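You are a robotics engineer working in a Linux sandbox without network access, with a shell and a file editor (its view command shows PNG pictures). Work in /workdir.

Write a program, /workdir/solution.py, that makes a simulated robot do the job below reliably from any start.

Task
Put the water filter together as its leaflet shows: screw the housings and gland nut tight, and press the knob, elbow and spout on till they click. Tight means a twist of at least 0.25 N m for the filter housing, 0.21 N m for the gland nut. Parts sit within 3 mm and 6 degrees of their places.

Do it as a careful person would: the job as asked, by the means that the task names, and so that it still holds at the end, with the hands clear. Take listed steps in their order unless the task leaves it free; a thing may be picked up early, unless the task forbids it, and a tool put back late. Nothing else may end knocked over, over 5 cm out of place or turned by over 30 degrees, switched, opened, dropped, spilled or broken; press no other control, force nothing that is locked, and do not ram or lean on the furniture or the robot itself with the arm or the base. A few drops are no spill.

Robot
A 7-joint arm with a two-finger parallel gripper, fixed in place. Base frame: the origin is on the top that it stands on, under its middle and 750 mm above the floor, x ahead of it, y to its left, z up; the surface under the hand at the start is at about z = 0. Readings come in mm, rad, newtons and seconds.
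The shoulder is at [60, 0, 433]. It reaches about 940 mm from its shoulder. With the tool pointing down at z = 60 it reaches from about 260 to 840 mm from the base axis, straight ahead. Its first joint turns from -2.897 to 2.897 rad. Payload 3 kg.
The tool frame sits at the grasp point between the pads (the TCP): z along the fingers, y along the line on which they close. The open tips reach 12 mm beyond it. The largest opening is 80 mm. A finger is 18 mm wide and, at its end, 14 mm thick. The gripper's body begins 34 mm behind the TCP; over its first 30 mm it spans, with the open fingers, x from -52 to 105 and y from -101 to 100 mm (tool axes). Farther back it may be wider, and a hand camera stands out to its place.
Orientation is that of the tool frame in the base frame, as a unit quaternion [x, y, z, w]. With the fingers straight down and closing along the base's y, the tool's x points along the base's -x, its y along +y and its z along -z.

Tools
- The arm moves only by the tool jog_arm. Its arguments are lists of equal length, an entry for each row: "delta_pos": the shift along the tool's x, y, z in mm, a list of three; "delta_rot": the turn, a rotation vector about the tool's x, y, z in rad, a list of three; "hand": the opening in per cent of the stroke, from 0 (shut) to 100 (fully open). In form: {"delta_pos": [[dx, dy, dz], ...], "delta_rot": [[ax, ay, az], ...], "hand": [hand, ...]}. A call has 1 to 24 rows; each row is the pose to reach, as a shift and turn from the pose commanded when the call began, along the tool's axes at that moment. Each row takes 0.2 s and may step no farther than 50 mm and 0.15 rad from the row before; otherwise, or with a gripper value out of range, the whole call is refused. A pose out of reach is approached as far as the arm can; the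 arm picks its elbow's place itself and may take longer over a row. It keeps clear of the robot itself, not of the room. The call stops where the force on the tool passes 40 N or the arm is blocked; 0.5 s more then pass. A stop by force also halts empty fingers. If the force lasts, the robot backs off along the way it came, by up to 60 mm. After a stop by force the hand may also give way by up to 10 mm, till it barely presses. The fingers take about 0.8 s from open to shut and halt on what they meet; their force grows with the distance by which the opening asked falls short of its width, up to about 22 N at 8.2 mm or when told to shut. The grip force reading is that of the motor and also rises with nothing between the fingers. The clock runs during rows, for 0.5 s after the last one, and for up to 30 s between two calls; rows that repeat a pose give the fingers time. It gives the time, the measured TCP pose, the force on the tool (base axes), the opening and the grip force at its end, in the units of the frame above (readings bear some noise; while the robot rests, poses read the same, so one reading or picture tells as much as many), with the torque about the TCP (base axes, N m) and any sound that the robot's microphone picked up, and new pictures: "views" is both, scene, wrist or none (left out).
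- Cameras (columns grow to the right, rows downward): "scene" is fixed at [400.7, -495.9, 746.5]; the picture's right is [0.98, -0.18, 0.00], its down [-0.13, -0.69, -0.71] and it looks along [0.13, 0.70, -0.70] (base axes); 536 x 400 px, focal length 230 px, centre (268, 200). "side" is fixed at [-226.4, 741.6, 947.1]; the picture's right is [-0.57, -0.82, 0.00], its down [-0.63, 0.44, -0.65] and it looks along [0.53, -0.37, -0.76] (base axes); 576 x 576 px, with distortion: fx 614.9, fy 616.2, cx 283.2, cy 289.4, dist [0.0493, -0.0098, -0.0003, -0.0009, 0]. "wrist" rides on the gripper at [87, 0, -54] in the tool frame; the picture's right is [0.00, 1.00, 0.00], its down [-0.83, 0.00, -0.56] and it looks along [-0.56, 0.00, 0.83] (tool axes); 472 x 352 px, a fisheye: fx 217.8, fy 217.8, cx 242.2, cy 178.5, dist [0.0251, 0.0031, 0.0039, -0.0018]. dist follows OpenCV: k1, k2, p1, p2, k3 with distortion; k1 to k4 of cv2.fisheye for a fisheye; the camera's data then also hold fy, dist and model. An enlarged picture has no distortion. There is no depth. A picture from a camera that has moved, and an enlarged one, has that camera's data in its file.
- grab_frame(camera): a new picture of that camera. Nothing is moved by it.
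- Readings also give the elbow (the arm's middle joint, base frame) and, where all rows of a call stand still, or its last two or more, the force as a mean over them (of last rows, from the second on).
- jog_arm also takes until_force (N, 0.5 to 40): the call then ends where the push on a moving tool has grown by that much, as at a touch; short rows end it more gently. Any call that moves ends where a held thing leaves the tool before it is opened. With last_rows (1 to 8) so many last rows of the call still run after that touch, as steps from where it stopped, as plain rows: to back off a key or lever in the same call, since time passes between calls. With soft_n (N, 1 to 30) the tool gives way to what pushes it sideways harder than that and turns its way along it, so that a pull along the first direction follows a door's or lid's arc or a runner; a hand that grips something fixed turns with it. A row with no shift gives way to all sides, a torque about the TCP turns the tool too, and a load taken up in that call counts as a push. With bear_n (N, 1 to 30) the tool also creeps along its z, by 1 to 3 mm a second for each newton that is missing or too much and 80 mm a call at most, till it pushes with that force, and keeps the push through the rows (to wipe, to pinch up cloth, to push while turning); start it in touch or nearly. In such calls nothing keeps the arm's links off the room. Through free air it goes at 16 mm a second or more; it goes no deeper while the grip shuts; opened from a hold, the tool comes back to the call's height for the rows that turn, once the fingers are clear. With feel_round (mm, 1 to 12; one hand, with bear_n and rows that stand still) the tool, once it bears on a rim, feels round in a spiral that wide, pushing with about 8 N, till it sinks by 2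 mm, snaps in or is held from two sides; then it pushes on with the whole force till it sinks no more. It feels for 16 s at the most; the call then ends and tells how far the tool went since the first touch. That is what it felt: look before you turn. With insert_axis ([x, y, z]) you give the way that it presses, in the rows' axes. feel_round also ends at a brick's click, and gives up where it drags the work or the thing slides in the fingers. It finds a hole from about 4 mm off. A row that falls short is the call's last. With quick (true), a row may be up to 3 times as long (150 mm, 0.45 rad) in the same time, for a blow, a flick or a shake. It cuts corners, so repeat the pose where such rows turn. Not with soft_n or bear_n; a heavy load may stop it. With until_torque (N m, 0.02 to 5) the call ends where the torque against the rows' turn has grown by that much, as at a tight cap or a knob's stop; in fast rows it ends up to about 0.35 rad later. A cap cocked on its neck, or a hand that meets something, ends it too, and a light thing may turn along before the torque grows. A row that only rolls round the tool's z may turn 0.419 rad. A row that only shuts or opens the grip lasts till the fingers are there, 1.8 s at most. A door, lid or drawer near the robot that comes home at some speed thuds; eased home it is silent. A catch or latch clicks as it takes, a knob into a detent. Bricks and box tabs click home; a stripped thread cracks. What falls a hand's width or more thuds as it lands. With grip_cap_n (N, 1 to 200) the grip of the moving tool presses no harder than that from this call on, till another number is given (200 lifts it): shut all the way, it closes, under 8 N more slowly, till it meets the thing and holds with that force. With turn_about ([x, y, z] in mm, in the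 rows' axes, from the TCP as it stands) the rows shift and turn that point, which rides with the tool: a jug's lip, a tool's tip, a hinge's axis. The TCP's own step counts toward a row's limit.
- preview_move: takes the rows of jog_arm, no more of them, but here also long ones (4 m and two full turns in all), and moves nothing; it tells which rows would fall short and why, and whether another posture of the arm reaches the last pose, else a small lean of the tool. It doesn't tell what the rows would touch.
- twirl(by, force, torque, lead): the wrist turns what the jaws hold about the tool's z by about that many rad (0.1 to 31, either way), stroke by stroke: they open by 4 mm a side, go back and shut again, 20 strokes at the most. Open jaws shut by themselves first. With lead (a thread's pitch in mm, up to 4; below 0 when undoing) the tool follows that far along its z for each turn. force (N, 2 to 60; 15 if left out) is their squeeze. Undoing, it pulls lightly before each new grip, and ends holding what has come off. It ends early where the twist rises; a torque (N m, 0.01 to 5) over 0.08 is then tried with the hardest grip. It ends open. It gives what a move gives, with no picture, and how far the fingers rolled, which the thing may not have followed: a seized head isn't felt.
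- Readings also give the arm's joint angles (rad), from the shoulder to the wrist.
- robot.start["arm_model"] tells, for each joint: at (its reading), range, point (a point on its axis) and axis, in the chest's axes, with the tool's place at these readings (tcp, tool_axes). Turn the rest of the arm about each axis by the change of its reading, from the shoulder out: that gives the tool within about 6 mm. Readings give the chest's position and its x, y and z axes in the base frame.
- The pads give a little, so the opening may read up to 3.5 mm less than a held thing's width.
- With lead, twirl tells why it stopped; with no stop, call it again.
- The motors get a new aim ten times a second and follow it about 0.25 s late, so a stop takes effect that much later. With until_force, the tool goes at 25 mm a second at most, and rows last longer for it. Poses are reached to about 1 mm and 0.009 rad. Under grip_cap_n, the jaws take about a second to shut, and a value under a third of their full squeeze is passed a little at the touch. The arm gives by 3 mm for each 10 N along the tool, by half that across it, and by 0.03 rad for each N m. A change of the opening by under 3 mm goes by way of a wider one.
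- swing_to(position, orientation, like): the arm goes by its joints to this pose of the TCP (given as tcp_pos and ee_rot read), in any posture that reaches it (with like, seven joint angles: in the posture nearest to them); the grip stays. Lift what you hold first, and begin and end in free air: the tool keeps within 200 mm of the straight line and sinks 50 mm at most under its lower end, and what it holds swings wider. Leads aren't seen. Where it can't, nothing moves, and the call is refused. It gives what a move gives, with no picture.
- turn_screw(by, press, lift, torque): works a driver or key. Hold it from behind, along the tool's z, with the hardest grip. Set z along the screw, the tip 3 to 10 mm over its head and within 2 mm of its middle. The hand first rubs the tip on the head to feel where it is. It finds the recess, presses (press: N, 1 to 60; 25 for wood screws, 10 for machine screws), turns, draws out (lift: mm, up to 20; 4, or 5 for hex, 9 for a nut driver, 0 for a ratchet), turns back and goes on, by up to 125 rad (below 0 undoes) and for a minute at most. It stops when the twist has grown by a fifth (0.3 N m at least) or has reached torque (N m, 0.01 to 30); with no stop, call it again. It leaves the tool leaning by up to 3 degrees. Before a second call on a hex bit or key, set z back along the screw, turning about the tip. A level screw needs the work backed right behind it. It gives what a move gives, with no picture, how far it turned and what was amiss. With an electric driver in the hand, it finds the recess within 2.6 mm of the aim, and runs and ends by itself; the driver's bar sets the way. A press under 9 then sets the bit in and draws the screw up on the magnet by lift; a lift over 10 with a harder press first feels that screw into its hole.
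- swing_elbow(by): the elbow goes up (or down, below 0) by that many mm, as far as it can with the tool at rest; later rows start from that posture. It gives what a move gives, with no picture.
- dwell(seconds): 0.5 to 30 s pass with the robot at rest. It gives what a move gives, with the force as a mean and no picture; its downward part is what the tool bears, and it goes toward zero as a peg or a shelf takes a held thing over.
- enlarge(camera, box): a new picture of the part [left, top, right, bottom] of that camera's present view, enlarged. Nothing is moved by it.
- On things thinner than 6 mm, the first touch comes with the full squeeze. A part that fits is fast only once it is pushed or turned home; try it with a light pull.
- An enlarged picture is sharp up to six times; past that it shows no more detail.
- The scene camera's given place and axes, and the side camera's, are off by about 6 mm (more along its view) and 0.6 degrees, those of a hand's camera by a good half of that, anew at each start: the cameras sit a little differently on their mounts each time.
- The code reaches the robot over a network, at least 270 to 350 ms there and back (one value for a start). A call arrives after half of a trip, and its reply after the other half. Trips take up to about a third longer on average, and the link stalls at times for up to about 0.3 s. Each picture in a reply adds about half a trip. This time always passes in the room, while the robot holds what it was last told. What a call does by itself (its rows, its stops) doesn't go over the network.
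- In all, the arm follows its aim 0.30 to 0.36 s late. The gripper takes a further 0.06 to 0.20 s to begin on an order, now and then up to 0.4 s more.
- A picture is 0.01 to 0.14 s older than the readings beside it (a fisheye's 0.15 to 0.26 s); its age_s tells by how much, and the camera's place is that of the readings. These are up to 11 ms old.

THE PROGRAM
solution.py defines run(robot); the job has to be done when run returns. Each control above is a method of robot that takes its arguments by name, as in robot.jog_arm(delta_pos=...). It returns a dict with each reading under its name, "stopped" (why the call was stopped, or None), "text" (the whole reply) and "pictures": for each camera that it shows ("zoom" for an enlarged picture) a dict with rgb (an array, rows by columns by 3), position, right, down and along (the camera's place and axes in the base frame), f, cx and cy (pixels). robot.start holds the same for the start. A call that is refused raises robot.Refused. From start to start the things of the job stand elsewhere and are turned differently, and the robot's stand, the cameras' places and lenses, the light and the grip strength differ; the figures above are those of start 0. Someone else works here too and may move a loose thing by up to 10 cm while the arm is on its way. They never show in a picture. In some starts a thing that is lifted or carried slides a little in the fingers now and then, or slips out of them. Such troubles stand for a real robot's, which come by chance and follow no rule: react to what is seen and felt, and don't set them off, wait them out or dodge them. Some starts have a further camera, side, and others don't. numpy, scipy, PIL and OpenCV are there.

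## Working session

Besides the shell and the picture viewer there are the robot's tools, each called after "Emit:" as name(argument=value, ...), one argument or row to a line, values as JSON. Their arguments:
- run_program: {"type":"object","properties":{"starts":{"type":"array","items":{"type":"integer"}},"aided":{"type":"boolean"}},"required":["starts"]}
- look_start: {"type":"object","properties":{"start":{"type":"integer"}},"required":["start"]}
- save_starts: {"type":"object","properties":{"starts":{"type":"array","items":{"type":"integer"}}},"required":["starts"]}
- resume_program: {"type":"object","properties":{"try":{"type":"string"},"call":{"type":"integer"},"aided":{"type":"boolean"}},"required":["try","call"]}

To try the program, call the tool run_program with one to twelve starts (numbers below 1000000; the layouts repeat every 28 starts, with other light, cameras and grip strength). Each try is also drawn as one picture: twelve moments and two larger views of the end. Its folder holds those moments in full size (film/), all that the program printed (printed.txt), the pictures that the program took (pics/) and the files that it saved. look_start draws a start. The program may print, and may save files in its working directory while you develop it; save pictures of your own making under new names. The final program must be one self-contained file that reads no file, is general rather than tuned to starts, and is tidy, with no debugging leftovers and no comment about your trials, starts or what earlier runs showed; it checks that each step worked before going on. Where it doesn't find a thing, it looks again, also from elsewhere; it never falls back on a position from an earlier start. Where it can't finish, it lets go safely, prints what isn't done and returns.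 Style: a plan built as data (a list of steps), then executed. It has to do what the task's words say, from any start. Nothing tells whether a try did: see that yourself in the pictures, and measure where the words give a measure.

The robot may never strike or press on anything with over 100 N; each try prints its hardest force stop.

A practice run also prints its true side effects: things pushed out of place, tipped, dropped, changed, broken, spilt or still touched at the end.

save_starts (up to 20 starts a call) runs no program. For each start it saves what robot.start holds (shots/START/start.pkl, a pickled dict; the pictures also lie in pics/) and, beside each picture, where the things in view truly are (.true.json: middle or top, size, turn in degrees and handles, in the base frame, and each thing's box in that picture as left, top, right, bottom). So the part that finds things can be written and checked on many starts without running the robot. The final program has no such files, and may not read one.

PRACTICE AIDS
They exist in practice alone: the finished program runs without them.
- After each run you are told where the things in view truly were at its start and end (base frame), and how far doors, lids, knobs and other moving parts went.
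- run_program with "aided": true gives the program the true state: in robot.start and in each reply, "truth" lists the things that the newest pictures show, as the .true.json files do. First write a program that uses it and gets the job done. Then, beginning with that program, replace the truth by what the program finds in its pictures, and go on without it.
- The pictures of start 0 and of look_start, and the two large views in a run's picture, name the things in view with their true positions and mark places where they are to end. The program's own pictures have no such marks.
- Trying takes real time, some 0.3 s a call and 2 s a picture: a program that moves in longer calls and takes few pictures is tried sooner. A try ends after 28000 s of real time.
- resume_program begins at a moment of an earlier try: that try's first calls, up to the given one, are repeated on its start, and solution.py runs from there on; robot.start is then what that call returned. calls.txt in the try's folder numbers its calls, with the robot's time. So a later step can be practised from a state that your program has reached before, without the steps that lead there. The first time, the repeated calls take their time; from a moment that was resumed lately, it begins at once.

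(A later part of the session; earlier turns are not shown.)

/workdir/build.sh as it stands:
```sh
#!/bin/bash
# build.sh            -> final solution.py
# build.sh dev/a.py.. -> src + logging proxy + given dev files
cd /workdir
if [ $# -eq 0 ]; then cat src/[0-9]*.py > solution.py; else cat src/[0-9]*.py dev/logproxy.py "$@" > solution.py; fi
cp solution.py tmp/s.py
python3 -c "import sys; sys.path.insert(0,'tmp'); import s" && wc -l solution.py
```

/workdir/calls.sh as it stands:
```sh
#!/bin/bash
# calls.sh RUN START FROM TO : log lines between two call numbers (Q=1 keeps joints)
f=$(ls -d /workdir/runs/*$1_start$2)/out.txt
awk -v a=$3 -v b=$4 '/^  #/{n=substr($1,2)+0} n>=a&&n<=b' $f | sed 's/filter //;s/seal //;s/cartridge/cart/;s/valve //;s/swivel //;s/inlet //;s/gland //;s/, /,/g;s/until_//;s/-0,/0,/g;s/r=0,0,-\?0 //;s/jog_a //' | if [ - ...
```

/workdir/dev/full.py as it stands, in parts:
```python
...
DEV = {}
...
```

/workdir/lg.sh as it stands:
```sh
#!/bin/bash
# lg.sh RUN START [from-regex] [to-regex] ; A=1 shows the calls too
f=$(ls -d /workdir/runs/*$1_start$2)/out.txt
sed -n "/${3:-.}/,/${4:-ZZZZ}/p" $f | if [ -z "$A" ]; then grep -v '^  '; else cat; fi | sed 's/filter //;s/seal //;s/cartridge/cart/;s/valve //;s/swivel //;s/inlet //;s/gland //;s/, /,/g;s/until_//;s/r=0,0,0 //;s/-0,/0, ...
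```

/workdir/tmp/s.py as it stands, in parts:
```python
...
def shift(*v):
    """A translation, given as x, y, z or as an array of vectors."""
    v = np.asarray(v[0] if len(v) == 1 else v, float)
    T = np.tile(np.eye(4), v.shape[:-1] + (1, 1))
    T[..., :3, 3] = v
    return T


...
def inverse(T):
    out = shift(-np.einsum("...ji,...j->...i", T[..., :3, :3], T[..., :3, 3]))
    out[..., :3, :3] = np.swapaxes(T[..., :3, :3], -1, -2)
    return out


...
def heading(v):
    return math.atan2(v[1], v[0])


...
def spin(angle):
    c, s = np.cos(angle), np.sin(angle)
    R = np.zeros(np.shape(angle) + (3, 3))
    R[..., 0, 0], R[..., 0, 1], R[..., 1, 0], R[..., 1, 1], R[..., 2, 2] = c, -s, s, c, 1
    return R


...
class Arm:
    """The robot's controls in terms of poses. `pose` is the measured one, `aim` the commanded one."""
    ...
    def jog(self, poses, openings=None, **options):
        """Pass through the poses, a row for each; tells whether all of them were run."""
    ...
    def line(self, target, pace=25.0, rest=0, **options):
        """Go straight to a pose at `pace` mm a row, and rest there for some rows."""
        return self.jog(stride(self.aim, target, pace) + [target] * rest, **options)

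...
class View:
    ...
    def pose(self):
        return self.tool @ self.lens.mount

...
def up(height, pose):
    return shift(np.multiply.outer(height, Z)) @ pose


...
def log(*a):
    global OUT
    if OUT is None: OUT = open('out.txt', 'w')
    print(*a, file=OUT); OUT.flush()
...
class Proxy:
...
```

```bash
cd /workdir && ls runs | tr '\n' ' ' | tail -c 600; echo; for d in runs/032_*; do echo $d; grep -E '^(SIGHT|LOWER|PREP)' $d/out.txt | cut -c1-200 | head -8; done
```

```text
_start12 027_start12 028_start12 028_start13 028_start14 028_start15 028_start16 028_start17 028_start18 028_start19 028_start20 028_start21 029_start12 029_start27 029_start3 029_start9 030_start9 031_start0 031_start10 031_start12 031_start16 031_start24 031_start3 031_start4 031_start9 032_start0 032_start10 032_start12 032_start15 032_start16 032_start21 032_start24 032_start3 032_start4 032_start9 033_start0 033_start10 033_start12 033_start15 033_start16 033_start19 033_start21 033_start24 033_start3 033_start4 033_start6 033_start9 034_start3 035_start3 036_start3 037_start3 038_start3 
runs/032_start0
PREP inlet elbow at (396.4,-50.7,18.0 y141 t90.0) err [-0.7, -1.0, -0.0] tilt 90 cost 53 lean 45 w33 to board cpu 12
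SIGHT #74 inlet elbow foot moved [0. 0. 0.] turned [0. 0. 0.] err [-0.3, -0.7, 2.1] tilt 0 (before err [-0.3, -0.7, 2.1] tilt 0) base moved [0. 0.] goal (444.0,-69.6,10.0 y-149 t0.0)
LOWER inlet elbow False calls 44 d [-4.8  7.5 18.1] err [-0.1, -0.5, 1.1] tilt 0
SIGHT #121 inlet elbow foot moved [0. 0. 0.] turned [0. 0. 0.] err [0.6, -0.2, 1.8] tilt 0 (before err [0.6, -0.2, 1.8] tilt 0) base moved [0. 0.] goal (444.1,-70.2,10.0 y-149 t0.0)
LOWER inlet elbow True calls 2 d [-0.1 -0.2  1.6] err [-0.3, -0.7, 1.6] tilt 1
PREP inlet elbow at (444.1,-70.2,10.0 y-149 t0.0) err [0.8, -0.5, 0.0] tilt 1 cost 9 lean 0 w16 to base cpu 0
SIGHT #141 inlet elbow foot moved [0. 0. 0.] turned [0. 0. 0.] err [-0.1, 0.2, -0.1] tilt 1 (before err [-0.1, 0.2, -0.1] tilt 1) base moved [-0.1 -0.6] goal (264.1,421.2,32.0 y90 t0.0)
LOWER inlet elbow False calls 44 d [-0.2 -9.3 16.2] err [-0.1, 0.3, 0.2] tilt 1
runs/032_start10
PREP inlet elbow at (-83.2,-512.9,7.3 y10 t87.3) err [0.3, 0.2, -2.4] tilt 90 cost 85 lean 90 w33 to table cpu 6
SIGHT #343 inlet elbow foot moved [0. 0. 0.] turned [0. 0. 0.] err [0.8, 0.3, -0.4] tilt 93 (before err [0.8, 0.3, -0.4] tilt 93) base moved [0. 0.] goal (-205.7,-356.4,8.0 y0 t90.0)
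LOWER inlet elbow True calls 2 d [-3.6 -2.2 22.1] err [1.3, 0.3, -1.3] tilt 95
PREP inlet elbow at (-205.7,-356.4,8.0 y0 t90.0) err [-0.2, 2.6, -19.0] tilt 90 cost 56 lean 45 w33 to board cpu 9
PREP inlet elbow at (564.2,247.9,8.0 y37 t90.0) err [755.8, 608.0, -19.0] tilt 90 cost 56 lean 45 w33 to board cpu 9
PREP inlet elbow at (672.5,354.9,8.0 y54 t90.0) err [858.2, 712.5, -19.0] tilt 90 cost 56 lean 45 w33 to board cpu 10
PREP inlet elbow at (674.8,415.9,8.0 y39 t90.0) err [891.0, 744.7, -19.0] tilt 90 cost 45 lean 90 w40 to table cpu 23
PREP inlet elbow at (579.6,313.5,6.6 y34 t81.9) err [795.0, 641.1, -18.6] tilt 90 cost 47 lean 90 w33 to table cpu 8
runs/032_start12
PREP inlet elbow at (275.4,-135.8,8.0 y86 t90.0) err [-0.9, 0.1, -0.0] tilt 90 cost 47 lean 90 w33 to table cpu 9
SIGHT #72 inlet elbow foot moved [0. 0. 0.] turned [0. 0. 0.] err [-0.0, -0.5, -0.0] tilt 90 (before err [-0.0, -0.5, -0.0] tilt 90) base moved [0. 0.] goal (258.0,-104.3,8.0 y-162 t90.0)
LOWER inlet elbow True calls 2 d [ 0.1 -0.4  0.1] err [0.2, -1.3, 0.0] tilt 90
PREP inlet elbow at (258.0,-104.3,8.0 y-162 t90.0) err [-0.9, 0.1, 0.0] tilt 90 cost 21 lean 45 w33 to base cpu 4
SIGHT #91 inlet elbow foot moved [0. 0. 0.] turned [0. 0. 0.] err [0.9, 0.5, 1.9] tilt 2 (before err [0.9, 0.5, 1.9] tilt 2) base moved [ 1.2 -0.6] goal (264.6,521.5,32.0 y90 t0.0)
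LOWER inlet elbow True calls 2 d [0.2 0.7 2.1] err [0.8, 0.6, 2.2] tilt 2
PREP swivel spout at (388.7,-36.3,10.0 y88 t0.0) err [0.5, 0.0, 0.0] tilt 1 cost 10 lean 0 w10 to base cpu 0
SIGHT #111 swivel spout foot moved [0. 0. 0.] turned [0. 0. 0.] err [-0.2, -0.2, 0.1] tilt 1 (before err [-0.2, -0.2, 0.1] tilt 1) base moved [-1.2  0.1] goal (294.5,219.7,32.0 y180 t0.0)
runs/032_start15
runs/032_start16
PREP inlet elbow at (397.3,-277.7,8.0 y144 t90.0) err [-1.2, -0.0, -0.0] tilt 90 cost 90 lean 45 w33 to board cpu 9
SIGHT #74 inlet elbow foot moved [3.7 0.  3.7] turned [-0.  0.  0.] err [-3.5, -5.0, 1.3] tilt 2 (before err [-3.5, -5.0, 6.5] tilt 2) base moved [0. 0.] goal (326.0,-207.8,10.0 y146 t0.0)
LOWER inlet elbow False calls 44 d [ 4.2  7.8 18.2] err [-3.9, -4.3, 1.2] tilt 2
SIGHT #121 inlet elbow foot moved [0. 0. 0.] turned [0. 0. 0.] err [-4.0, -5.0, 2.1] tilt 2 (before err [-4.0, -5.0, 2.1] tilt 2) base moved [0. 0.] goal (327.0,-206.5,10.0 y146 t0.0)
LOWER inlet elbow False calls 44 d [ 4.6  8.4 18.4] err [-3.6, -4.4, 1.4] tilt 2
SIGHT #169 inlet elbow foot moved [0. 0. 0.] turned [0. 0. 0.] err [-3.0, -5.0, 1.3] tilt 2 (before err [-3.0, -5.0, 1.3] tilt 2) base moved [0. 0.] goal (326.8,-206.6,10.0 y146 t0.0)
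LOWER inlet elbow False calls 44 d [ 5.2  8.7 18.4] err [-3.1, -5.3, 1.4] tilt 2
SIGHT #216 inlet elbow foot moved [0. 0. 0.] turned [0. 0. 0.] err [-3.4, -4.4, 2.1] tilt 2 (before err [-3.4, -4.4, 2.1] tilt 2) base moved [0. 0.] goal (327.2,-206.4,10.0 y146 t0.0)
runs/032_start21
runs/032_start24
PREP inlet elbow at (247.5,-563.7,8.0 y19 t90.0) err [-0.9, -0.0, -0.0] tilt 90 cost 83 lean 115 w10 to table cpu 7
PREP inlet elbow at (247.0,-563.8,8.0 y18 t90.0) err [-0.2, 0.9, -0.0] tilt 90 cost 83 lean 115 w10 to table cpu 9
PREP inlet elbow at (247.1,-563.7,8.0 y19 t90.0) err [-0.2, 1.0, -0.0] tilt 90 cost 88 lean 115 w10 to table cpu 8
PREP inlet elbow at (246.3,-563.8,8.0 y19 t90.0) err [-1.0, -0.1, -0.0] tilt 90 cost 88 lean 115 w10 to table cpu 8
PREP inlet elbow at (248.8,-563.4,8.0 y20 t90.0) err [-0.2, 0.4, -0.0] tilt 90 cost 90 lean 115 w10 to table cpu 9
PREP inlet elbow at (248.0,-563.4,8.0 y20 t90.0) err [-1.0, 0.3, -0.0] tilt 90 cost 95 lean 115 w10 to table cpu 9
runs/032_start3
PREP inlet elbow at (171.2,-341.5,18.0 y-16 t90.0) err [0.0, 0.3, 0.0] tilt 90 cost 74 lean 90 w33 to table cpu 9
SIGHT #68 inlet elbow foot moved [0. 0. 0.] turned [0. 0. 0.] err [0.5, -0.8, 0.1] tilt 90 (before err [0.5, -0.8, 0.1] tilt 90) base moved [0. 0.] goal (380.5,-293.6,8.0 y-144 t90.0)
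LOWER inlet elbow True calls 2 d [-0.1 -0.7 13.7] err [-0.7, -0.5, -0.3] tilt 90
PREP inlet elbow at (380.5,-293.6,8.0 y-144 t90.0) err [0.3, 0.2, -14.0] tilt 90 cost 45 lean 45 w33 to board cpu 4
SIGHT #87 inlet elbow foot moved [0. 0. 0.] turned [0. 0. 0.] err [-10.1, 9.3, 1.9] tilt 2 (before err [-10.1, 9.3, 1.9] tilt 2) base moved [0. 0.] goal (148.1,-327.3,10.0 y45 t0.0)
LOWER inlet elbow True calls 14 d [ 3.  -3.4  2.2] err [-9.8, 9.4, 2.1] tilt 1
PREP inlet elbow at (148.1,-327.3,10.0 y45 t0.0) err [-19.9, -4.3, 12.0] tilt 90 cost 7 lean 0 w16 to base cpu 0
PREP inlet elbow at (146.7,-325.4,10.0 y33 t0.0) err [-20.2, -3.8, 12.0] tilt 90 cost 6 lean 0 w16 to base cpu 0
runs/032_start4
runs/032_start9
PREP inlet elbow at (464.1,-262.3,8.0 y-28 t90.0) err [-0.9, 0.3, -0.0] tilt 90 cost 46 lean 90 w33 to table cpu 8
SIGHT #69 inlet elbow foot moved [0. 0. 0.] turned [0. 0. 0.] err [-0.7, 0.0, 0.4] tilt 90 (before err [-0.7, 0.0, 0.4] tilt 90) base moved [0. 0.] goal (308.0,-414.5,8.0 y-162 t90.0)
LOWER inlet elbow True calls 2 d [ 0.   0.  13.7] err [-0.8, -0.1, -0.3] tilt 90
PREP inlet elbow at (308.0,-414.5,8.0 y-162 t90.0) err [-0.9, -0.1, -14.0] tilt 90 cost 22 lean 45 w33 to base cpu 1
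SIGHT #89 inlet elbow foot moved [0. 0. 0.] turned [0. 0. 0.] err [-14.1, 0.3, 0.3] tilt 2 (before err [-14.1, 0.3, 0.3] tilt 2) base moved [0.8 0.4] goal (264.9,222.5,32.0 y90 t0.0)
LOWER inlet elbow True calls 2 d [0.7 0.5 0.6] err [-13.5, -0.5, 0.6] tilt 2
SIGHT #101 inlet elbow foot moved [0. 0. 0.] turned [0. 0. 0.] err [-13.8, 0.3, 0.4] tilt 1 (before err [-13.8, 0.3, 0.4] tilt 1) base moved [ 0.2 -0.3] goal (264.8,222.3,32.0 y90 t0.0)
LOWER inlet elbow True calls 2 d [ 0.9 -0.3  0.7] err [-14.4, -0.5, 0.7] tilt 1
```

```bash
cd /workdir && W=170 ./calls.sh 032 0 70 78; W=170 ./calls.sh 032 0 120 124; grep -n "" runs/032_start0/calls.txt | sed -n 70,78p | cut -c1-150
cat > dev/y2.py <<'E'
def run(robot):
    DEV['r'] = r = Proxy(robot); arm = Arm(r); arm.opening = 0.0
    def tr(): return [(t['centre'], t['tilt'], t['yaw']) for t in r.truth if 'elbow' in t['name'] or 'board' in t['name']]
    arm.jog([arm.aim]); log('T', tr())
    top = arm.pose.copy(); top[2, 3] = 64
    down = (inverse(top)[:3, :3] @ -Z).round(3).tolist()
    level = spin(heading(top[:3, 1]) - math.pi / 2)
    def spiral(n0, n, pitch=0.8, step=0.8):
        s = (np.arange(n0, n0 + n) + 1) * step
        th = np.sqrt(2 * s * math.tau / pitch); rr = pitch * th / math.tau
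        return np.column_stack([rr * np.cos(th), rr * np.sin(th), 0 * th])
    for mode in ('bear2', 'feel3', 'plain'):
        for a, b in ((1.5, 0), (0, 1.5), (-1.5, -1)):
            t = shift(level @ (a, b, 0)) @ top
            arm.line(up(64 - arm.aim[2, 3], arm.aim), 4, rest=1); arm.line(t, rest=1)
            arm.line(up(-14, t), 2.5, until_force=3)
            z0 = arm.pose[2, 3]; n0 = r.n
            if z0 > 55:
                c = up(z0 - 64, t)
                if mode == 'feel3':
                    arm.jog([arm.aim] * 3, bear_n=3, feel_round=3, insert_axis=down); arm.aim = arm.pose
                else:
                    k = 0
                    while k < 60 and arm.pose[2, 3] > z0 - 2.5:
                        dz = arm.aim[2, 3] - c[2, 3] if mode == 'bear2' else -0.8
                        rows = list(up(dz, shift(spiral(k, 12)) @ c))
                        if mode == 'bear2': arm.jog(rows, bear_n=2, insert_axis=down, until_force=5); arm.aim = arm.pose
                        else:
                            if not arm.jog(rows, until_force=4): arm.line(up(-4, arm.aim), 2, until_force=5)
                        k += 12
            log('RES', mode, a, b, 'z0', z0, 'z', arm.pose[2, 3], 'calls', r.n - n0, tr())
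E
./build.sh dev/full.py dev/y2.py
```

```text
  #70 n=4 d=0,0,-50 h=0.0 > t144 p 337.2,-112.3,79.1 F 0.5,-0.4,0.4 M 0.01,0.02,0 g 32.4  
  #71 n=24 d=180,129.4,11.3 r=-0.327,-1.083,-1.11 h=0.0 > t150 p 521.6,-86.1,197.3 F 1,0.4,0.7 M -0.02,-0.03,0.02 g 32.4  
  #72 n=6 d=74.7,-108.3,13.7 r=0.181,-0.079,-0.413 h=0.0 > t152 p 432.8,-67.7,101.5 F 0.8,0.7,0.3 M 0.01,0,-0.01 g 32.4  
  #73 n=4 d=17.1,0,17.3 r=0,0.004,0 h=0.0 force=5 > t154 p 431.9,-68.6,78 F 0.4,-1,-0.4 M 0.02,0.01,0.04 g 32.4  
LOCA #74 board  s0.55 by [-0.3  2.4] -1.26 riders 
SIGHT #74 elbow foot moved [0. 0. 0.] turned [0. 0. 0.] err [-0.3,-0.7,2.1] tilt 0 (before err [-0.3,-0.7,2.1] tilt 0) base moved [0. 0.] goal (444.0,-69.6,10.0 y-149 t0.
  #75 n=2 d=5.1,0.9,4.8 r=0.015,0,0.016 h=0.0 > t156 p 432,-68.8,71.3 F 0.1,-0.4,-0.5 M 0.03,0.01,0.01 g 32.4  
  #76 n=13 d=21.8,-0.1,22 h=0.0 force=4 > t158 p 432.5,-68.7,60.3 F 0.4,-0.1,-0.3 M 0.02,0.03,-0.04 g 32.4 row 7: TOUCH 
  #77 n=1 d=-2.5,0,-2.5 h=0.0 > t160 p 433.3,-67.8,63.7 F 0.7,1.1,0.4 M 0.01,-0.02,-0.01 g 32.4  
  #78 n=1 d=-1.5,0,1.5 h=0.0 force=6 > t161 p 434.1,-70.4,63.7 F 0.4,0.3,-0.7 M -0.01,-0.02,0.01 g 32.4  
  #120 n=2 d=-6.4,0,6.3 h=0.0 force=5 > t223 p 431.9,-68,77.7 F 0.6,0,0.5 M -0.04,0.01,0.03 g 32.4  
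LOCA #121 board  s0.55 by [ 0.1 -0.5] -0.04 riders 
SIGHT #121 elbow foot moved [0. 0. 0.] turned [0. 0. 0.] err [0.6,-0.2,1.8] tilt 0 (before err [0.6,-0.2,1.8] tilt 0) base moved [0. 0.] goal (444.1,-70.2,10.0 y-149 t0.0
  #122 n=2 d=4.6,-0.2,5.4 r=0.001,0,0 h=0.0 > t225 p 432.2,-69.5,71.4 F -0.3,-0.2,0.4 M 0,-0.03,0.04 g 32.4  
  #123 n=13 d=21.8,0,22 h=0.0 force=4 > t228 p 433,-68.5,44.5 F 1.2,-0.1,0.9 M -0.01,-0.03,-0.02 g 32.4 row 13: TOUCH 
LOWER elbow True calls 2 d [-0.1 -0.2  1.6] err [-0.3,-0.7,1.6] tilt 1
  #124 n=1 d=0,0,0 h=46.0 > t230 p 433,-68.5,44.5 F -0.4,0.1,-1.2 M 0.01,-0.03,0.01 g 46.2  
70:70 143.9 s jog_arm
71:71 149.7 s jog_arm
72:72 151.9 s jog_arm
73:73 154.1 s jog_arm
74:74 154.5 s enlarge
75:75 156.2 s jog_arm
76:76 158.4 s jog_arm
77:77 159.6 s jog_arm
78:78 160.8 s jog_arm
1984 solution.py
```

Emit:
resume_program(
  try="032_start0",
  call=75,
  aided=true,
)

```text
start 0: the program ran to its end; ended at 302 s after 55 calls; force stops 0; side effects: wf elbow is still touched; picture: runs/039_start0/film.png
truly, at the start (base frame, mm): seal ring middle [287.0, -13.0, 20.0], turned -103.0 degrees; white cartridge middle [64.0, 453.0, 43.0], turned -124.0 degrees; seal ring middle [270.0, -91.0, 20.0], turned -103.0 degrees; black cartridge middle [326.0, 598.0, 43.0], turned 14.0 degrees; seal ring middle [252.0, -169.0, 20.0], turned -103.0 degrees; orange cartridge middle [382.0, 427.0, 43.0], turned 23.0 degrees; valve spindle middle [168.0, -245.0, 22.0], turned -122.0 degrees; filter housing middle [237.0, 677.0, 60.0], turned -158.0 degrees; filter housing middle [347.0, 518.0, 60.0], turned 32.0 degrees; filter housing middle [353.0, 683.0, 60.0], turned 45.0 degrees; gland nut middle [90.0, -143.0, 7.0], turned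 77.0 degrees; valve knob middle [377.0, -195.0, 20.0], turned 86.0 degrees; swivel spout middle [421.0, -169.0, 86.0], turned 167.0 degrees; inlet elbow middle [378.0, -60.0, 18.0], turned -39.0 degrees; water filter leaflet middle [538.0, 275.0, 133.0], turned -90.0 degrees; filter base middle [265.0, 260.0, 32.0], turned -90.0 degrees
truly, at the end (base frame, mm): seal ring middle [286.0, -12.0, 20.0], turned -102.0 degrees; white cartridge middle [64.0, 453.0, 43.0], turned -124.0 degrees; seal ring middle [269.0, -90.0, 20.0], turned -102.0 degrees; black cartridge middle [326.0, 598.0, 43.0], turned 14.0 degrees; seal ring middle [252.0, -169.0, 20.0], turned -102.0 degrees; orange cartridge middle [382.0, 427.0, 43.0], turned 23.0 degrees; valve spindle middle [168.0, -245.0, 22.0], turned -122.0 degrees; filter housing middle [237.0, 677.0, 60.0], turned -158.0 degrees; filter housing middle [347.0, 518.0, 60.0], turned 32.0 degrees; filter housing middle [353.0, 683.0, 60.0], turned 45.0 degrees; gland nut middle [90.0, -143.0, 7.0], turned 77.0 degrees; valve knob middle [377.0, -193.0, 20.0], turned 87.0 degrees; swivel spout middle [421.0, -166.0, 86.0], turned 168.0 degrees; inlet elbow middle [435.0, -71.0, 46.0], turned 32.0 degrees; filter parts board middle [349.0, -108.0, 22.0], turned -102.0 degrees; water filter leaflet middle [538.0, 275.0, 133.0], turned -90.0 degrees
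```

```bash
cd /workdir && W=190 ./lg.sh 039 0; A=1 W=210 ./lg.sh 039 0 | sed 's/ q [-0-9.,]*//' | sed -n 1,40p
```

```text
T [([436.0,-74.0,58.0],0,32.0),([350.0,-110.0,22.0],0,-103.0)]
RES bear2 1.5 0 z0 60.4 z 57.2 calls 1 [([438.0,-75.0,43.0],0,32.0),([350.0,-110.0,22.0],0,-103.0)]
RES bear2 0 1.5 z0 49.5 z 49.5 calls 0 [([438.0,-74.0,36.0],1,32.0),([351.0,-110.0,22.0],0,-103.0)]
RES bear2 -1.5 -1 z0 60.4 z 60.5 calls 5 [([436.0,-70.0,47.0],2,32.0),([350.0,-109.0,22.0],0,-103.0)]
RES feel3 1.5 0 z0 60.3 z 60.2 calls 1 [([440.0,-77.0,47.0],2,31.0),([350.0,-109.0,22.0],0,-103.0)]
RES feel3 0 1.5 z0 60.4 z 44.1 calls 1 [([437.0,-72.0,30.0],1,33.0),([350.0,-109.0,22.0],0,-103.0)]
RES feel3 -1.5 -1 z0 60.5 z 44.0 calls 1 [([436.0,-71.0,30.0],2,32.0),([350.0,-108.0,22.0],0,-102.0)]
RES plain 1.5 0 z0 60.5 z 60.6 calls 6 [([434.0,-75.0,47.0],2,32.0),([350.0,-108.0,22.0],0,-102.0)]
RES plain 0 1.5 z0 60.4 z 60.6 calls 6 [([434.0,-73.0,47.0],1,32.0),([350.0,-108.0,22.0],0,-102.0)]
RES plain -1.5 -1 z0 60.6 z 59.4 calls 6 [([435.0,-71.0,46.0],1,32.0),([349.0,-108.0,22.0],0,-102.0)]
  #1 jog_a n=1 d=0,0,0 h=0.0 > t153 p 432.1,-68.1,71.5 F -0.4,0.5,0.1 M -0.01,0,-0.02 g 32.3  
T [([436.0,-74.0,58.0],0,32.0),([350.0,-110.0,22.0],0,-103.0)]
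  #2 jog_a n=3 d=5.3,0,5.3 h=0.0 > t155 p 432.8,-69,63.2 F 1,-0.9,1 M -0.03,0,0.02 g 32.3  
  #3 jog_a n=2 d=-1,0.2,1 r=0,-0.001,0.001 h=0.0 > t156 p 433.8,-69.9,63.1 F 0.2,0.5,0.8 M 0,-0.01,0.02 g 32.3  
  #4 jog_a n=6 d=9.9,0.1,9.9 r=0,0,-0 h=0.0 force=3 > t158 p 433.9,-69.3,60.4 F 0.4,-0.3,1.1 M -0.01,-0.01,0 g 32.3 row 4: TOUCH 
  #5 jog_a n=12 d=-0.8,1.1,0.8 r=0,0,-0 h=0.0 bear_n=2 insert_axis=0.71,0,0.71 force=5 > t161 p 433.6,-68.8,57.2 F -2.6,0.6,1 M 0.02,0.1,0.01 g 32.3  
RES bear2 1.5 0 z0 60.4 z 57.2 calls 1 [([438.0,-75.0,43.0],0,32.0),([350.0,-110.0,22.0],0,-103.0)]
  #6 jog_a n=3 d=-4.8,0,-4.8 h=0.0 > t163 p 435.1,-68.3,63 F 0.7,-0.3,-0.1 M 0,0.01,-0.01 g 32.3  
  #7 jog_a n=2 d=1,0.5,-1 r=-0.007,-0.002,-0.004 h=0.0 > t164 p 434.9,-68.5,62.9 F 0.6,0.4,0.4 M 0.01,-0.01,0 g 32.3  
  #8 jog_a n=6 d=9.9,0.1,9.9 r=0,0,0 h=0.0 force=3 > t166 p 434.1,-68.6,49.5 F 0.1,-0.2,-0.7 M 0.03,-0.01,-0.01 g 32.3  
RES bear2 0 1.5 z0 49.5 z 49.5 calls 0 [([438.0,-74.0,36.0],1,32.0),([351.0,-110.0,22.0],0,-103.0)]
  #9 jog_a n=5 d=-9.9,-0.1,-9.9 h=0.0 > t168 p 434.2,-67.5,63.2 F -0.4,0.1,-0.5 M 0,-0.01,0 g 32.3  
  #10 jog_a n=2 d=1.1,-2.5,-1 r=0,0,0 h=0.0 > t170 p 432.3,-67.1,63.2 F 0.1,-0.4,-0.1 M -0.01,-0.01,-0.02 g 32.3  
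  #11 jog_a n=6 d=9.8,0.1,9.9 r=0,0,0 h=0.0 force=3 > t171 p 432.2,-67.6,60.4 F 0.1,0.3,-0.4 M 0.02,-0.01,-0.04 g 32.3 row 3: TOUCH 
  #12 jog_a n=12 d=-0.8,1.1,0.8 r=0,0,0 h=0.0 bear_n=2 insert_axis=0.71,0,0.71 force=5 > t175 p 433.3,-68.1,60.2 F 0.3,0.2,0.3 M 0,-0.02,-0.03 g 32.3  
  #13 jog_a n=12 d=0.1,-3,-0.1 r=0.004,0.005,-0.003 h=0.0 bear_n=2 insert_axis=0.71,0,0.71 force=5 > t176 p 432.6,-67,60.5 F 0.2,0.8,-0.3 M -0.02,0.02,0.02 g 32.3 row 4: T
  #14 jog_a n=12 d=2.4,-2.8,-2.4 r=0.002,0.005,-0.004 h=0.0 bear_n=2 insert_axis=0.71,0,0.71 force=5 > t179 p 432.4,-66.3,60.2 F 0.1,0.4,0.9 M -0.04,-0.04,0.04 g 32.3 row 
  #15 jog_a n=12 d=-1.9,-0.8,1.9 r=0,0.006,-0.003 h=0.0 bear_n=2 insert_axis=0.71,0,0.71 force=5 > t182 p 432.9,-69.6,60.3 F -1.3,-1.1,2.5 M -0.01,-0.03,-0.02 g 32.3  
  #16 jog_a n=12 d=4.7,-1.6,-4.7 r=-0.003,0.002,0.001 h=0.0 bear_n=2 insert_axis=0.71,0,0.71 force=5 > t185 p 431.7,-63.9,60.5 F -1.4,1,1.9 M 0,-0.02,0 g 32.3 row 10: TOUC
RES bear2 -1.5 -1 z0 60.4 z 60.5 calls 5 [([436.0,-70.0,47.0],2,32.0),([350.0,-109.0,22.0],0,-103.0)]
  #17 jog_a n=2 d=-2.5,0,-2.5 h=0.0 > t186 p 432.8,-64.6,63.8 F 0.4,-0.6,-0.2 M 0,0.01,0 g 32.3  
  #18 jog_a n=2 d=-3.7,-1.8,3.8 r=-0.003,0.004,-0.002 h=0.0 > t188 p 434.1,-69.7,63.7 F 0.2,-1,-0.2 M -0.01,0.02,-0.02 g 32.3  
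  #19 jog_a n=6 d=9.9,0,9.9 r=0,0,0 h=0.0 force=3 > t189 p 433.1,-70.3,60.3 F 0,0,0.9 M -0.03,-0.02,0 g 32.3 row 3: TOUCH 
  #20 jog_a n=3 d=0,0,-0 h=0.0 bear_n=3 feel_round=3 insert_axis=0.71,0,0.71 > t207 p 436,-70.9,60.2 F -0.9,-0.5,3.9 M -0.02,0.01,0.02 g 32.3  ['the tool went since the first t
RES feel3 1.5 0 z0 60.3 z 60.2 calls 1 [([440.0,-77.0,47.0],2,31.0),([350.0,-109.0,22.0],0,-103.0)]
  #21 jog_a n=2 d=-2.7,0,-2.7 h=0.0 > t208 p 436.1,-70.6,63.8 F 0,-0.4,0 M 0,0,-0.04 g 32.3  
  #22 jog_a n=2 d=3.1,-0.5,-3.1 r=-0.011,0.008,-0.014 h=0.0 > t210 p 433.3,-68.2,63.7 F 0.1,0,-0.1 M 0,0,0 g 32.3  
  #23 jog_a n=6 d=9.9,0.1,9.9 r=0,0,0 h=0.0 force=3 > t212 p 433.4,-68.3,60.4 F 0.5,-1,1 M -0.02,-0.04,0.01 g 32.3 row 4: TOUCH 
  #24 jog_a n=3 d=0,0,0 h=0.0 bear_n=3 feel_round=3 insert_axis=0.71,0,0.71 > t219 p 432.6,-66.4,44.1 F -0.2,-0.1,1.3 M -0.01,-0.02,0.01 g 32.3 row 3: it sank and bears agai
RES feel3 0 1.5 z0 60.4 z 44.1 calls 1 [([437.0,-72.0,30.0],1,33.0),([350.0,-109.0,22.0],0,-103.0)]
  #25 jog_a n=6 d=-13.9,-0.2,-14.3 h=0.0 > t222 p 431.7,-66.5,63.6 F 0.2,0.3,0.1 M 0,-0.02,0 g 32.3  
  #26 jog_a n=2 d=0.3,-2.3,-0.2 r=0.008,-0.013,0.014 h=0.0 > t223 p 429.4,-67.7,63.2 F 0.1,0.5,-1 M 0.01,-0.04,0.02 g 32.3  
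  #27 jog_a n=6 d=9.9,0.1,9.9 r=0,0,0 h=0.0 force=3 > t225 p 429.9,-67.1,60.5 F 0.1,-0.8,0.9 M 0,-0.01,0.02 g 32.3 row 4: TOUCH 
  #28 jog_a n=3 d=0,0,0 h=0.0 bear_n=3 feel_round=3 insert_axis=0.71,0,0.71 > t233 p 432.1,-65.3,44 F -0.1,0.3,0.6 M 0,-0.04,-0.01 g 32.3 row 3: it sank and bears again,or 
RES feel3 -1.5 -1 z0 60.5 z 44.0 calls 1 [([436.0,-71.0,30.0],2,32.0),([350.0,-108.0,22.0],0,-102.0)]
  #29 jog_a n=7 d=-14.2,0,-14.1 h=0.0 > t235 p 432,-65.4,63.5 F 0.7,-1,-1.2 M 0.01,-0.02,0.01 g 32.3  
  #30 jog_a n=2 d=-2.7,-1.5,2.8 r=0.003,0.005,-0.001 h=0.0 > t237 p 432.4,-68.4,63.3 F -1,-0.2,0.5 M 0.01,0.02,-0.01 g 32.3  
  #31 jog_a n=6 d=9.8,0.1,9.9 r=0,0,-0 h=0.0 force=3 > t238 p 432.5,-68.6,60.5 F -0.6,-0.2,1.2 M 0.01,-0.02,-0.02 g 32.3 row 4: TOUCH 
  #32 jog_a n=12 d=-0.3,1.1,1.4 r=0,0,-0 h=0.0 force=4 > t241 p 432.2,-69.2,60.4 F -0.4,-0.4,4.4 M -0.01,-0.04,0 g 32.3 row 11: TOUCH 
  #33 jog_a n=2 d=2.8,0,2.8 h=0.0 force=5 > t243 p 432.2,-69.7,60.4 F -0.3,-0.8,1.5 M 0,-0.02,0 g 32.3 row 2: TOUCH 
```

```bash
cd /workdir && grep -h "feel_round" runs/039_start0/out.txt | sed 's/.* q [-0-9.,]*//' ; cat > dev/y2.py <<'E'
def run(robot):
    DEV['r'] = r = Proxy(robot); arm = Arm(r); arm.opening = 0.0
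    def tr(): return [(t['centre'], t['tilt'], t['yaw']) for t in r.truth if 'elbow' in t['name'] or 'board' in t['name']]
    arm.jog([arm.aim]); log('T', tr())
    top = arm.pose.copy(); top[:3, 3] = (433.3, -68.5, 64)
    down = (inverse(top)[:3, :3] @ -Z).round(3).tolist()
    level = spin(heading(top[:3, 1]) - math.pi / 2)
    for n, rad in ((2, 3), (3, 3), (2, 5), (4, 4)):
        for a, b in ((1.5, 0), (0, 1.5), (-1.5, -1), (2.5, 1), (-2.5, 0)):
            t = shift(level @ (a, b, 0)) @ top
            arm.line(up(64 - arm.aim[2, 3], arm.aim), 4, rest=1); arm.line(t, rest=1)
            arm.line(up(-14, t), 2.5, until_force=3)
            p0 = arm.pose[:3, 3]; t0 = r.last['time_s']
            if p0[2] > 55:
                arm.jog([arm.aim] * 3, bear_n=n, feel_round=rad, insert_axis=down); arm.aim = arm.pose
            ok = arm.pose[2, 3] < 56
            log('RES', n, rad, (a, b), ok, 'from', p0, 'by', arm.pose[:3, 3] - p0, f"{r.last['time_s'] - t0:.0f}s", arm.force, tr())
            if ok: top[:2, 3] = arm.pose[:2, 3] - arm.force[:2] * -0.15
    log(arm.text)
E
./build.sh dev/full.py dev/y2.py
```

```text
  ['the tool went since the first touch: [3.2, -0.6, 0.0]']
 row 3: it sank and bears again, or is held from two sides; the commanded pose is now the measured one ['the tool went since the first touch: [-1.2, 1.9, -16.3]']
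 row 3: it sank and bears again, or is held from two sides; the commanded pose is now the measured one ['the tool went since the first touch: [2.2, 1.9, -16.4]']
1972 solution.py
```

Emit:
resume_program(
  try="032_start0",
  call=75,
  aided=true,
)

```text
start 0: the program ran to its end; ended at 397 s after 81 calls; force stops 0; side effects: wf elbow is still touched; picture: runs/040_start0/film.png
truly, at the start (base frame, mm): seal ring middle [287.0, -13.0, 20.0], turned -103.0 degrees; white cartridge middle [64.0, 453.0, 43.0], turned -124.0 degrees; seal ring middle [270.0, -91.0, 20.0], turned -103.0 degrees; black cartridge middle [326.0, 598.0, 43.0], turned 14.0 degrees; seal ring middle [252.0, -169.0, 20.0], turned -103.0 degrees; orange cartridge middle [382.0, 427.0, 43.0], turned 23.0 degrees; valve spindle middle [168.0, -245.0, 22.0], turned -122.0 degrees; filter housing middle [237.0, 677.0, 60.0], turned -158.0 degrees; filter housing middle [347.0, 518.0, 60.0], turned 32.0 degrees; filter housing middle [353.0, 683.0, 60.0], turned 45.0 degrees; gland nut middle [90.0, -143.0, 7.0], turned 77.0 degrees; valve knob middle [377.0, -195.0, 20.0], turned 86.0 degrees; swivel spout middle [421.0, -169.0, 86.0], turned 167.0 degrees; inlet elbow middle [378.0, -60.0, 18.0], turned -39.0 degrees; water filter leaflet middle [538.0, 275.0, 133.0], turned -90.0 degrees; filter base middle [265.0, 260.0, 32.0], turned -90.0 degrees
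truly, at the end (base frame, mm): seal ring middle [286.0, -15.0, 20.0], turned -103.0 degrees; white cartridge middle [64.0, 453.0, 43.0], turned -124.0 degrees; seal ring middle [269.0, -92.0, 20.0], turned -103.0 degrees; black cartridge middle [326.0, 598.0, 43.0], turned 14.0 degrees; seal ring middle [251.0, -169.0, 20.0], turned -103.0 degrees; orange cartridge middle [382.0, 427.0, 43.0], turned 23.0 degrees; valve spindle middle [168.0, -245.0, 22.0], turned -122.0 degrees; filter housing middle [237.0, 677.0, 60.0], turned -158.0 degrees; filter housing middle [347.0, 518.0, 60.0], turned 32.0 degrees; filter housing middle [353.0, 683.0, 60.0], turned 45.0 degrees; gland nut middle [90.0, -143.0, 7.0], turned 77.0 degrees; valve knob middle [376.0, -195.0, 20.0], turned 86.0 degrees; swivel spout middle [420.0, -168.0, 86.0], turned 168.0 degrees; inlet elbow middle [437.0, -75.0, 38.0], turned 32.0 degrees; filter parts board middle [349.0, -110.0, 22.0], turned -103.0 degrees; water filter leaflet middle [538.0, 275.0, 133.0], turned -90.0 degrees
```

```bash
cd /workdir && W=190 ./lg.sh 040 0
```

```text
T [([436.0,-74.0,58.0],0,32.0),([350.0,-110.0,22.0],0,-103.0)]
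RES 2 3 (1.5,0) True from [435.3 -70.   60.4] by [ -2.5   1.9 -16.4] 8s [ 0.2 -0.4  0.6] [([437.0,-74.0,30.0],0,32.0),([350.0,-110.0,22.0],0,-103.0)]
RES 2 3 (0,1.5) True from [433.8 -68.6  60. ] by [ -0.7   0.5 -16.1] 5s [ 0.4 -0.1  0.2] [([437.0,-74.0,30.0],0,32.0),([350.0,-110.0,22.0],0,-103.0)]
RES 2 3 (-1.5,-1) True from [431.7 -67.1  60.5] by [  1.   -0.5 -16.6] 7s [ 0.4 -0.1  0.9] [([437.0,-74.0,30.0],0,32.0),([350.0,-110.0,22.0],0,-103.0)]
RES 2 3 (2.5,1) True from [433.6 -69.3  60.4] by [ -0.9   1.5 -16.6] 8s [-0.3 -0.2  0.5] [([437.0,-74.0,30.0],0,32.0),([350.0,-110.0,22.0],0,-103.0)]
RES 2 3 (-2.5,0) True from [431.9 -67.4  59.8] by [  0.8  -0.2 -15.9] 7s [0.4 0.1 0.7] [([437.0,-74.0,30.0],0,32.0),([350.0,-109.0,22.0],0,-103.0)]
RES 3 3 (1.5,0) True from [432.8 -68.5  60.6] by [ -0.1   0.8 -16.6] 7s [-0.2 -0.1  1. ] [([437.0,-73.0,30.0],0,33.0),([350.0,-109.0,22.0],0,-103.0)]
RES 3 3 (0,1.5) True from [433.6 -67.1  60. ] by [ -0.5  -0.3 -16.3] 6s [ 0.5 -0.6  0.9] [([437.0,-73.0,30.0],0,32.0),([350.0,-109.0,22.0],0,-103.0)]
RES 3 3 (-1.5,-1) True from [430.7 -67.   60.6] by [  1.7  -0.2 -16.7] 6s [ 0.6 -0.2  0.8] [([436.0,-73.0,30.0],0,32.0),([350.0,-109.0,22.0],0,-103.0)]
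RES 3 3 (2.5,1) True from [434.2 -68.8  60.4] by [ -1.6   1.5 -16.2] 7s [ 0.2 -0.6  1.1] [([436.0,-73.0,30.0],0,32.0),([350.0,-109.0,22.0],0,-103.0)]
RES 3 3 (-2.5,0) True from [430.8 -65.8  60.5] by [  1.3  -1.8 -16.5] 9s [ 0.5 -0.1  1.2] [([436.0,-73.0,30.0],0,32.0),([349.0,-109.0,22.0],0,-103.0)]
RES 2 5 (1.5,0) True from [432.5 -68.4  60. ] by [  1.   -1.2 -16. ] 7s [ 0.4  0.3 -0.1] [([437.0,-75.0,30.0],0,32.0),([351.0,-110.0,22.0],0,-103.0)]
RES 2 5 (0,1.5) True from [434.2 -68.9  59.9] by [ -0.8   0.2 -15.8] 6s [-0.2  0.5  1. ] [([437.0,-75.0,30.0],0,32.0),([351.0,-110.0,22.0],0,-103.0)]
RES 2 5 (-1.5,-1) True from [433.  -68.5  59.7] by [  0.4  -0.5 -15.8] 6s [ 0.4  0.4 -0.2] [([437.0,-75.0,30.0],0,32.0),([350.0,-110.0,22.0],0,-103.0)]
RES 2 5 (2.5,1) True from [435.5 -70.3  60.5] by [-0.2 -1.2 -9.8] 9s [-0.7 -0.2  0.4] [([439.0,-76.0,37.0],6,32.0),([351.0,-110.0,22.0],0,-103.0)]
RES 2 5 (-2.5,0) True from [433.6 -70.5  59.9] by [ 0.2 -0.1 -9.2] 8s [ 0.5 -1.3  0.3] [([437.0,-76.0,37.0],6,32.0),([350.0,-110.0,22.0],0,-103.0)]
RES 4 4 (1.5,0) True from [435.6 -73.3  60.7] by [ -1.6   2.3 -10.5] 6s [0.3 0.4 1.2] [([437.0,-76.0,36.0],6,32.0),([350.0,-110.0,22.0],0,-103.0)]
RES 4 4 (0,1.5) True from [436.  -70.8  60.6] by [-1.1 -0.9 -9.1] 6s [-0.1 -0.7 -1. ] [([438.0,-76.0,38.0],7,32.0),([350.0,-110.0,22.0],0,-103.0)]
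RES 4 4 (-1.5,-1) True from [433.3 -71.3  59.9] by [ 0.1  0.9 -8.9] 5s [-0.2 -1.   0.3] [([437.0,-75.0,37.0],6,32.0),([349.0,-110.0,22.0],0,-103.0)]
RES 4 4 (2.5,1) True from [435.  -71.7  60.6] by [-1.6  1.3 -9.9] 6s [ 0.1  0.  -0.4] [([437.0,-75.0,37.0],6,32.0),([349.0,-110.0,22.0],0,-103.0)]
RES 4 4 (-2.5,0) True from [431.8 -68.4  60. ] by [ 2.  -2.1 -8. ] 8s [-0.3 -0.6  1.3] [([437.0,-75.0,38.0],8,32.0),([349.0,-110.0,22.0],0,-103.0)]
time_s: 396.5
tcp_pos: [433.8,-70.5,52.0]
ee_rot: [0.451,0.806,-0.194,0.332]
wrist_force: [-0.3,-0.6,1.3]
mean force: [-0.15,-0.23,3.55]
moment: [-0.07,-0.02,-0.02]
finger_gap: 32.2
grasp_force: 21.7
joint angles: [1.536,1.48,-0.705,2.396,2.197,0.162,0.012]
elbow: [122.4,318.7,400.6]
joints allow a turn about the tool's z of: [2.967,-4.014]
the tool went since the first touch: [2.0,-2.4,-8.0]
chest position: [-0.1,0.1,433.0]
chest axes: [[1.0,0.0,0.0],[0.0,1.0,0.0],[0.0,0.0,1.0]]
stopped in row 3: it sank and bears again,or is held from two sides; the commanded pose is now the measured one
```

```bash
cd /workdir
W=150 ./lg.sh 033 24 "STEP filter housing 1" | grep -E "^(STEP|STRO|MOVED|TIGHT|LOCA|PRINT|LOWER)" | head -30; for s in 0 3 4 6 9 10 12 15 16 19 21 24; do echo -n "$s: "; grep -E '^LOWER' runs/033_start$s/out.txt | awk '{for(i=1;i<=NF;i++) if($i=="calls") printf "%s%s%s ", substr($3,1,2), substr($(i-1),1,1), $(i+1)}'; echo -n " | "; grep STROKES runs/033_start$s/out.txt | sed 's/STROKES //;s/ //g' | tr '\n' ' '; echo; done
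```

```text
STEP housing 1 #174 t355 cpu 46
LOCA #189 base  s0.44 by [-1.4 -2.1] 0.09 riders [-0.5,-0.9,-0.0] [-0.8,-0.9,0.0] [-1.1,-0.9,0.0]
LOWER housing 1 True calls 3 d [-1.3  0.8 -0.8] err [-0.6,-0.1,-0.5] tilt 0
LOCA #195 base  s0.41 by [0.5 0.9] 0.11 riders [-0.3,0.0,-0.0] [-0.4,0.0,0.0] [-0.5,0.0,0.0]
STROKES (0,6,0.8)
MOVED #232 white cart [265.0,60.0,91.0] -> [267.0,62.0,91.0] tilt 0 tcp [265.  62. 143.]
MOVED #232 ring [265.0,60.0,34.0] -> [267.0,62.0,34.0] tilt 0 tcp [265.  62. 143.]
MOVED #232 black cart [265.0,-22.0,91.0] -> [267.0,-20.0,91.0] tilt 0 tcp [265.  62. 143.]
MOVED #236 ring [265.0,-22.0,34.0] -> [267.0,-19.0,34.0] tilt 0 tcp [265.  62. 141.]
MOVED #238 ring [265.0,-104.0,34.0] -> [266.0,-101.0,34.0] tilt 0 tcp [264.  63. 141.]
MOVED #238 orange cart [265.0,-103.0,91.0] -> [266.0,-100.0,91.0] tilt 0 tcp [264.  63. 141.]
MOVED #240 white cart [267.0,62.0,91.0] -> [271.0,63.0,91.0] tilt 0 tcp [266.  63. 141.]
MOVED #240 ring [267.0,62.0,34.0] -> [270.0,63.0,34.0] tilt 0 tcp [266.  63. 141.]
MOVED #240 black cart [267.0,-20.0,91.0] -> [269.0,-18.0,91.0] tilt 0 tcp [266.  63. 141.]
MOVED #242 ring [267.0,-19.0,34.0] -> [270.0,-18.0,34.0] tilt 0 tcp [266.  63. 140.]
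MOVED #246 ring [270.0,63.0,34.0] -> [273.0,64.0,34.0] tilt 0 tcp [265.  63. 140.]
MOVED #255 white cart [271.0,63.0,91.0] -> [274.0,64.0,91.0] tilt 0 tcp [265.  61. 140.]
MOVED #255 orange cart [266.0,-100.0,91.0] -> [269.0,-99.0,91.0] tilt 0 tcp [265.  61. 140.]
MOVED #256 black cart [269.0,-18.0,91.0] -> [272.0,-17.0,91.0] tilt 0 tcp [265.  61. 140.]
TIGHT after 3.15 turns,twists [0.0,0.04,0.04,0.15,-0.28,0.3,0.4,0.43,0.56,0.41,0.35,0.02,0.23,0.41]
LOCA #260 base  s0.29 by [3.  1.8] -0.49 riders [-5.4,-3.2,-0.0] [-3.2,-3.2,0.0] [-1.0,-2.2,0.0]
STEP housing 2 #260 t650 cpu 50
PRINT housing 2: the filter housing 2 could not be carried to its place
LOWER housing 2 True calls 2 d [0.1 0.1 0.1] err [-0.8,0.1,0.1] tilt 1
MOVED #286 housing [305.0,-27.0,220.0] -> [264.0,230.0,60.0] tilt 0 tcp [464. 186. 256.]
LOCA #293 base {'widely': True} s0.71 by [3.2 3. ] -1.42 riders [0.3,-0.3,-0.0] [0.5,-0.3,0.0] [0.7,0.8,0.0]
LOCA #299 board {'widely': True} s0.67 by [-0.3  1.4] 0.54 riders 
PRINT housing 2: the filter housing 2 could not be carried to its place
LOWER housing 2 True calls 2 d [-1.  1.  0.] err [-0.8,-0.2,0.0] tilt 0
MOVED #331 housing [305.0,-14.0,221.0] -> [264.0,232.0,60.0] tilt 0 tcp [553. 194. 314.]
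0: riT5 riT2 riT6 caT2 caT2 caT10 hoT3 hoT3 hoT3 spF72 spT2 nuT2 knT5 elF72 elT2  | (0,2,3.0) (0,3,3.0) (0,5,1.6) (36,11,0.45) 
3: riT2 riT3 riT3 caT2 caT2 caT2 hoT3 hoT3 hoT3 spT2 nuT6 knF72 knT2  | (0,1,3.0) (0,2,3.0) (0,3,3.0) (28,7,1.0) 
4: riT2 riT2 riT3 caF70 caF108 caT2 caT9 caT2 caT2 hoT3 hoT3 hoT3 spT8 nuT2 knT25  | (0,5,0.8) (0,5,1.6) (0,6,1.6) (36,8,0.25) 
6: riT2 riT3 riT2 caT2 caT2 caT6 hoT3 hoT3 hoT3 spT11 nuT2 knT10 elT2 spT4  | (0,5,0.8) (0,5,1.6) (0,6,1.6) (36,11,0.25) 
9: riT2 riT2 riF72 riT2 caT2 caT2 caT2 hoT3 hoT3 hoT3 spT2 nuT2 knT14 elT2 elF72 elT6 elT2 spT6  | (0,5,1.6) (0,6,0.8) (0,7,0.8) (36,13,0.45) 
10: riT4 riT2 riT2 caT2 caT2 caT2 hoT3 hoT3 hoT3 spT8 nuT2 knT2 elT6 elT4 spT2  | (0,5,1.6) (0,7,1.6) (0,6,1.6) (36,6,1.0) 
12: riT2 riT2 riT2 caT2 caT2 caT2 hoT3 hoT3 hoT3 spT2 nuT2 knT2 elT2 elF72 elF72 elF72 elF72 elT2 elT2 elT2  | (0,1,3.0) (0,2,3.0) (0,3,3.0) (36,9,0.45) 
15: riT3 riT2 riT2 caT6 caT2 caT2 hoT3 hoT3 hoT3 spT12 nuF40 nuT8 knT2 elT2 elT2 elT4 spT4  | (0,5,1.6) (0,7,1.6) (0,6,1.6) (28,8,1.0) 
16: riT3 riT8 riT2 caT2 caT2 caT2 hoT3 hoT3 hoT3 spT2 nuT2 knT4 elT2 spT6  | (0,2,3.0) (0,3,3.0) (0,4,3.0) (20,6,1.0) 
19: riT2 riT2 riT2 caT2 caT8 caT6 hoT3 hoT2 hoT3 hoT2 hoT2 hoT2 hoT3 spT2 nuT17 knT2 knT2 knT2  | (0,5,1.6) (0,6,0.8) (0,6,0.8) (36,9,0.45) 
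21: riT2 riT2 riT2 caT2 caT2 caT2 hoT3 hoT3 hoT3 spT2 nuT2 knT2 elT2 elT20 elT2 spT6  | (0,5,1.6) (0,6,1.6) (0,6,1.6) (36,6,1.0) 
24: riT2 riT2 riT2 caT6 caT2 caT2 hoT3 hoT2 hoT2 hoT2 hoT2  | (0,6,0.8) 
```

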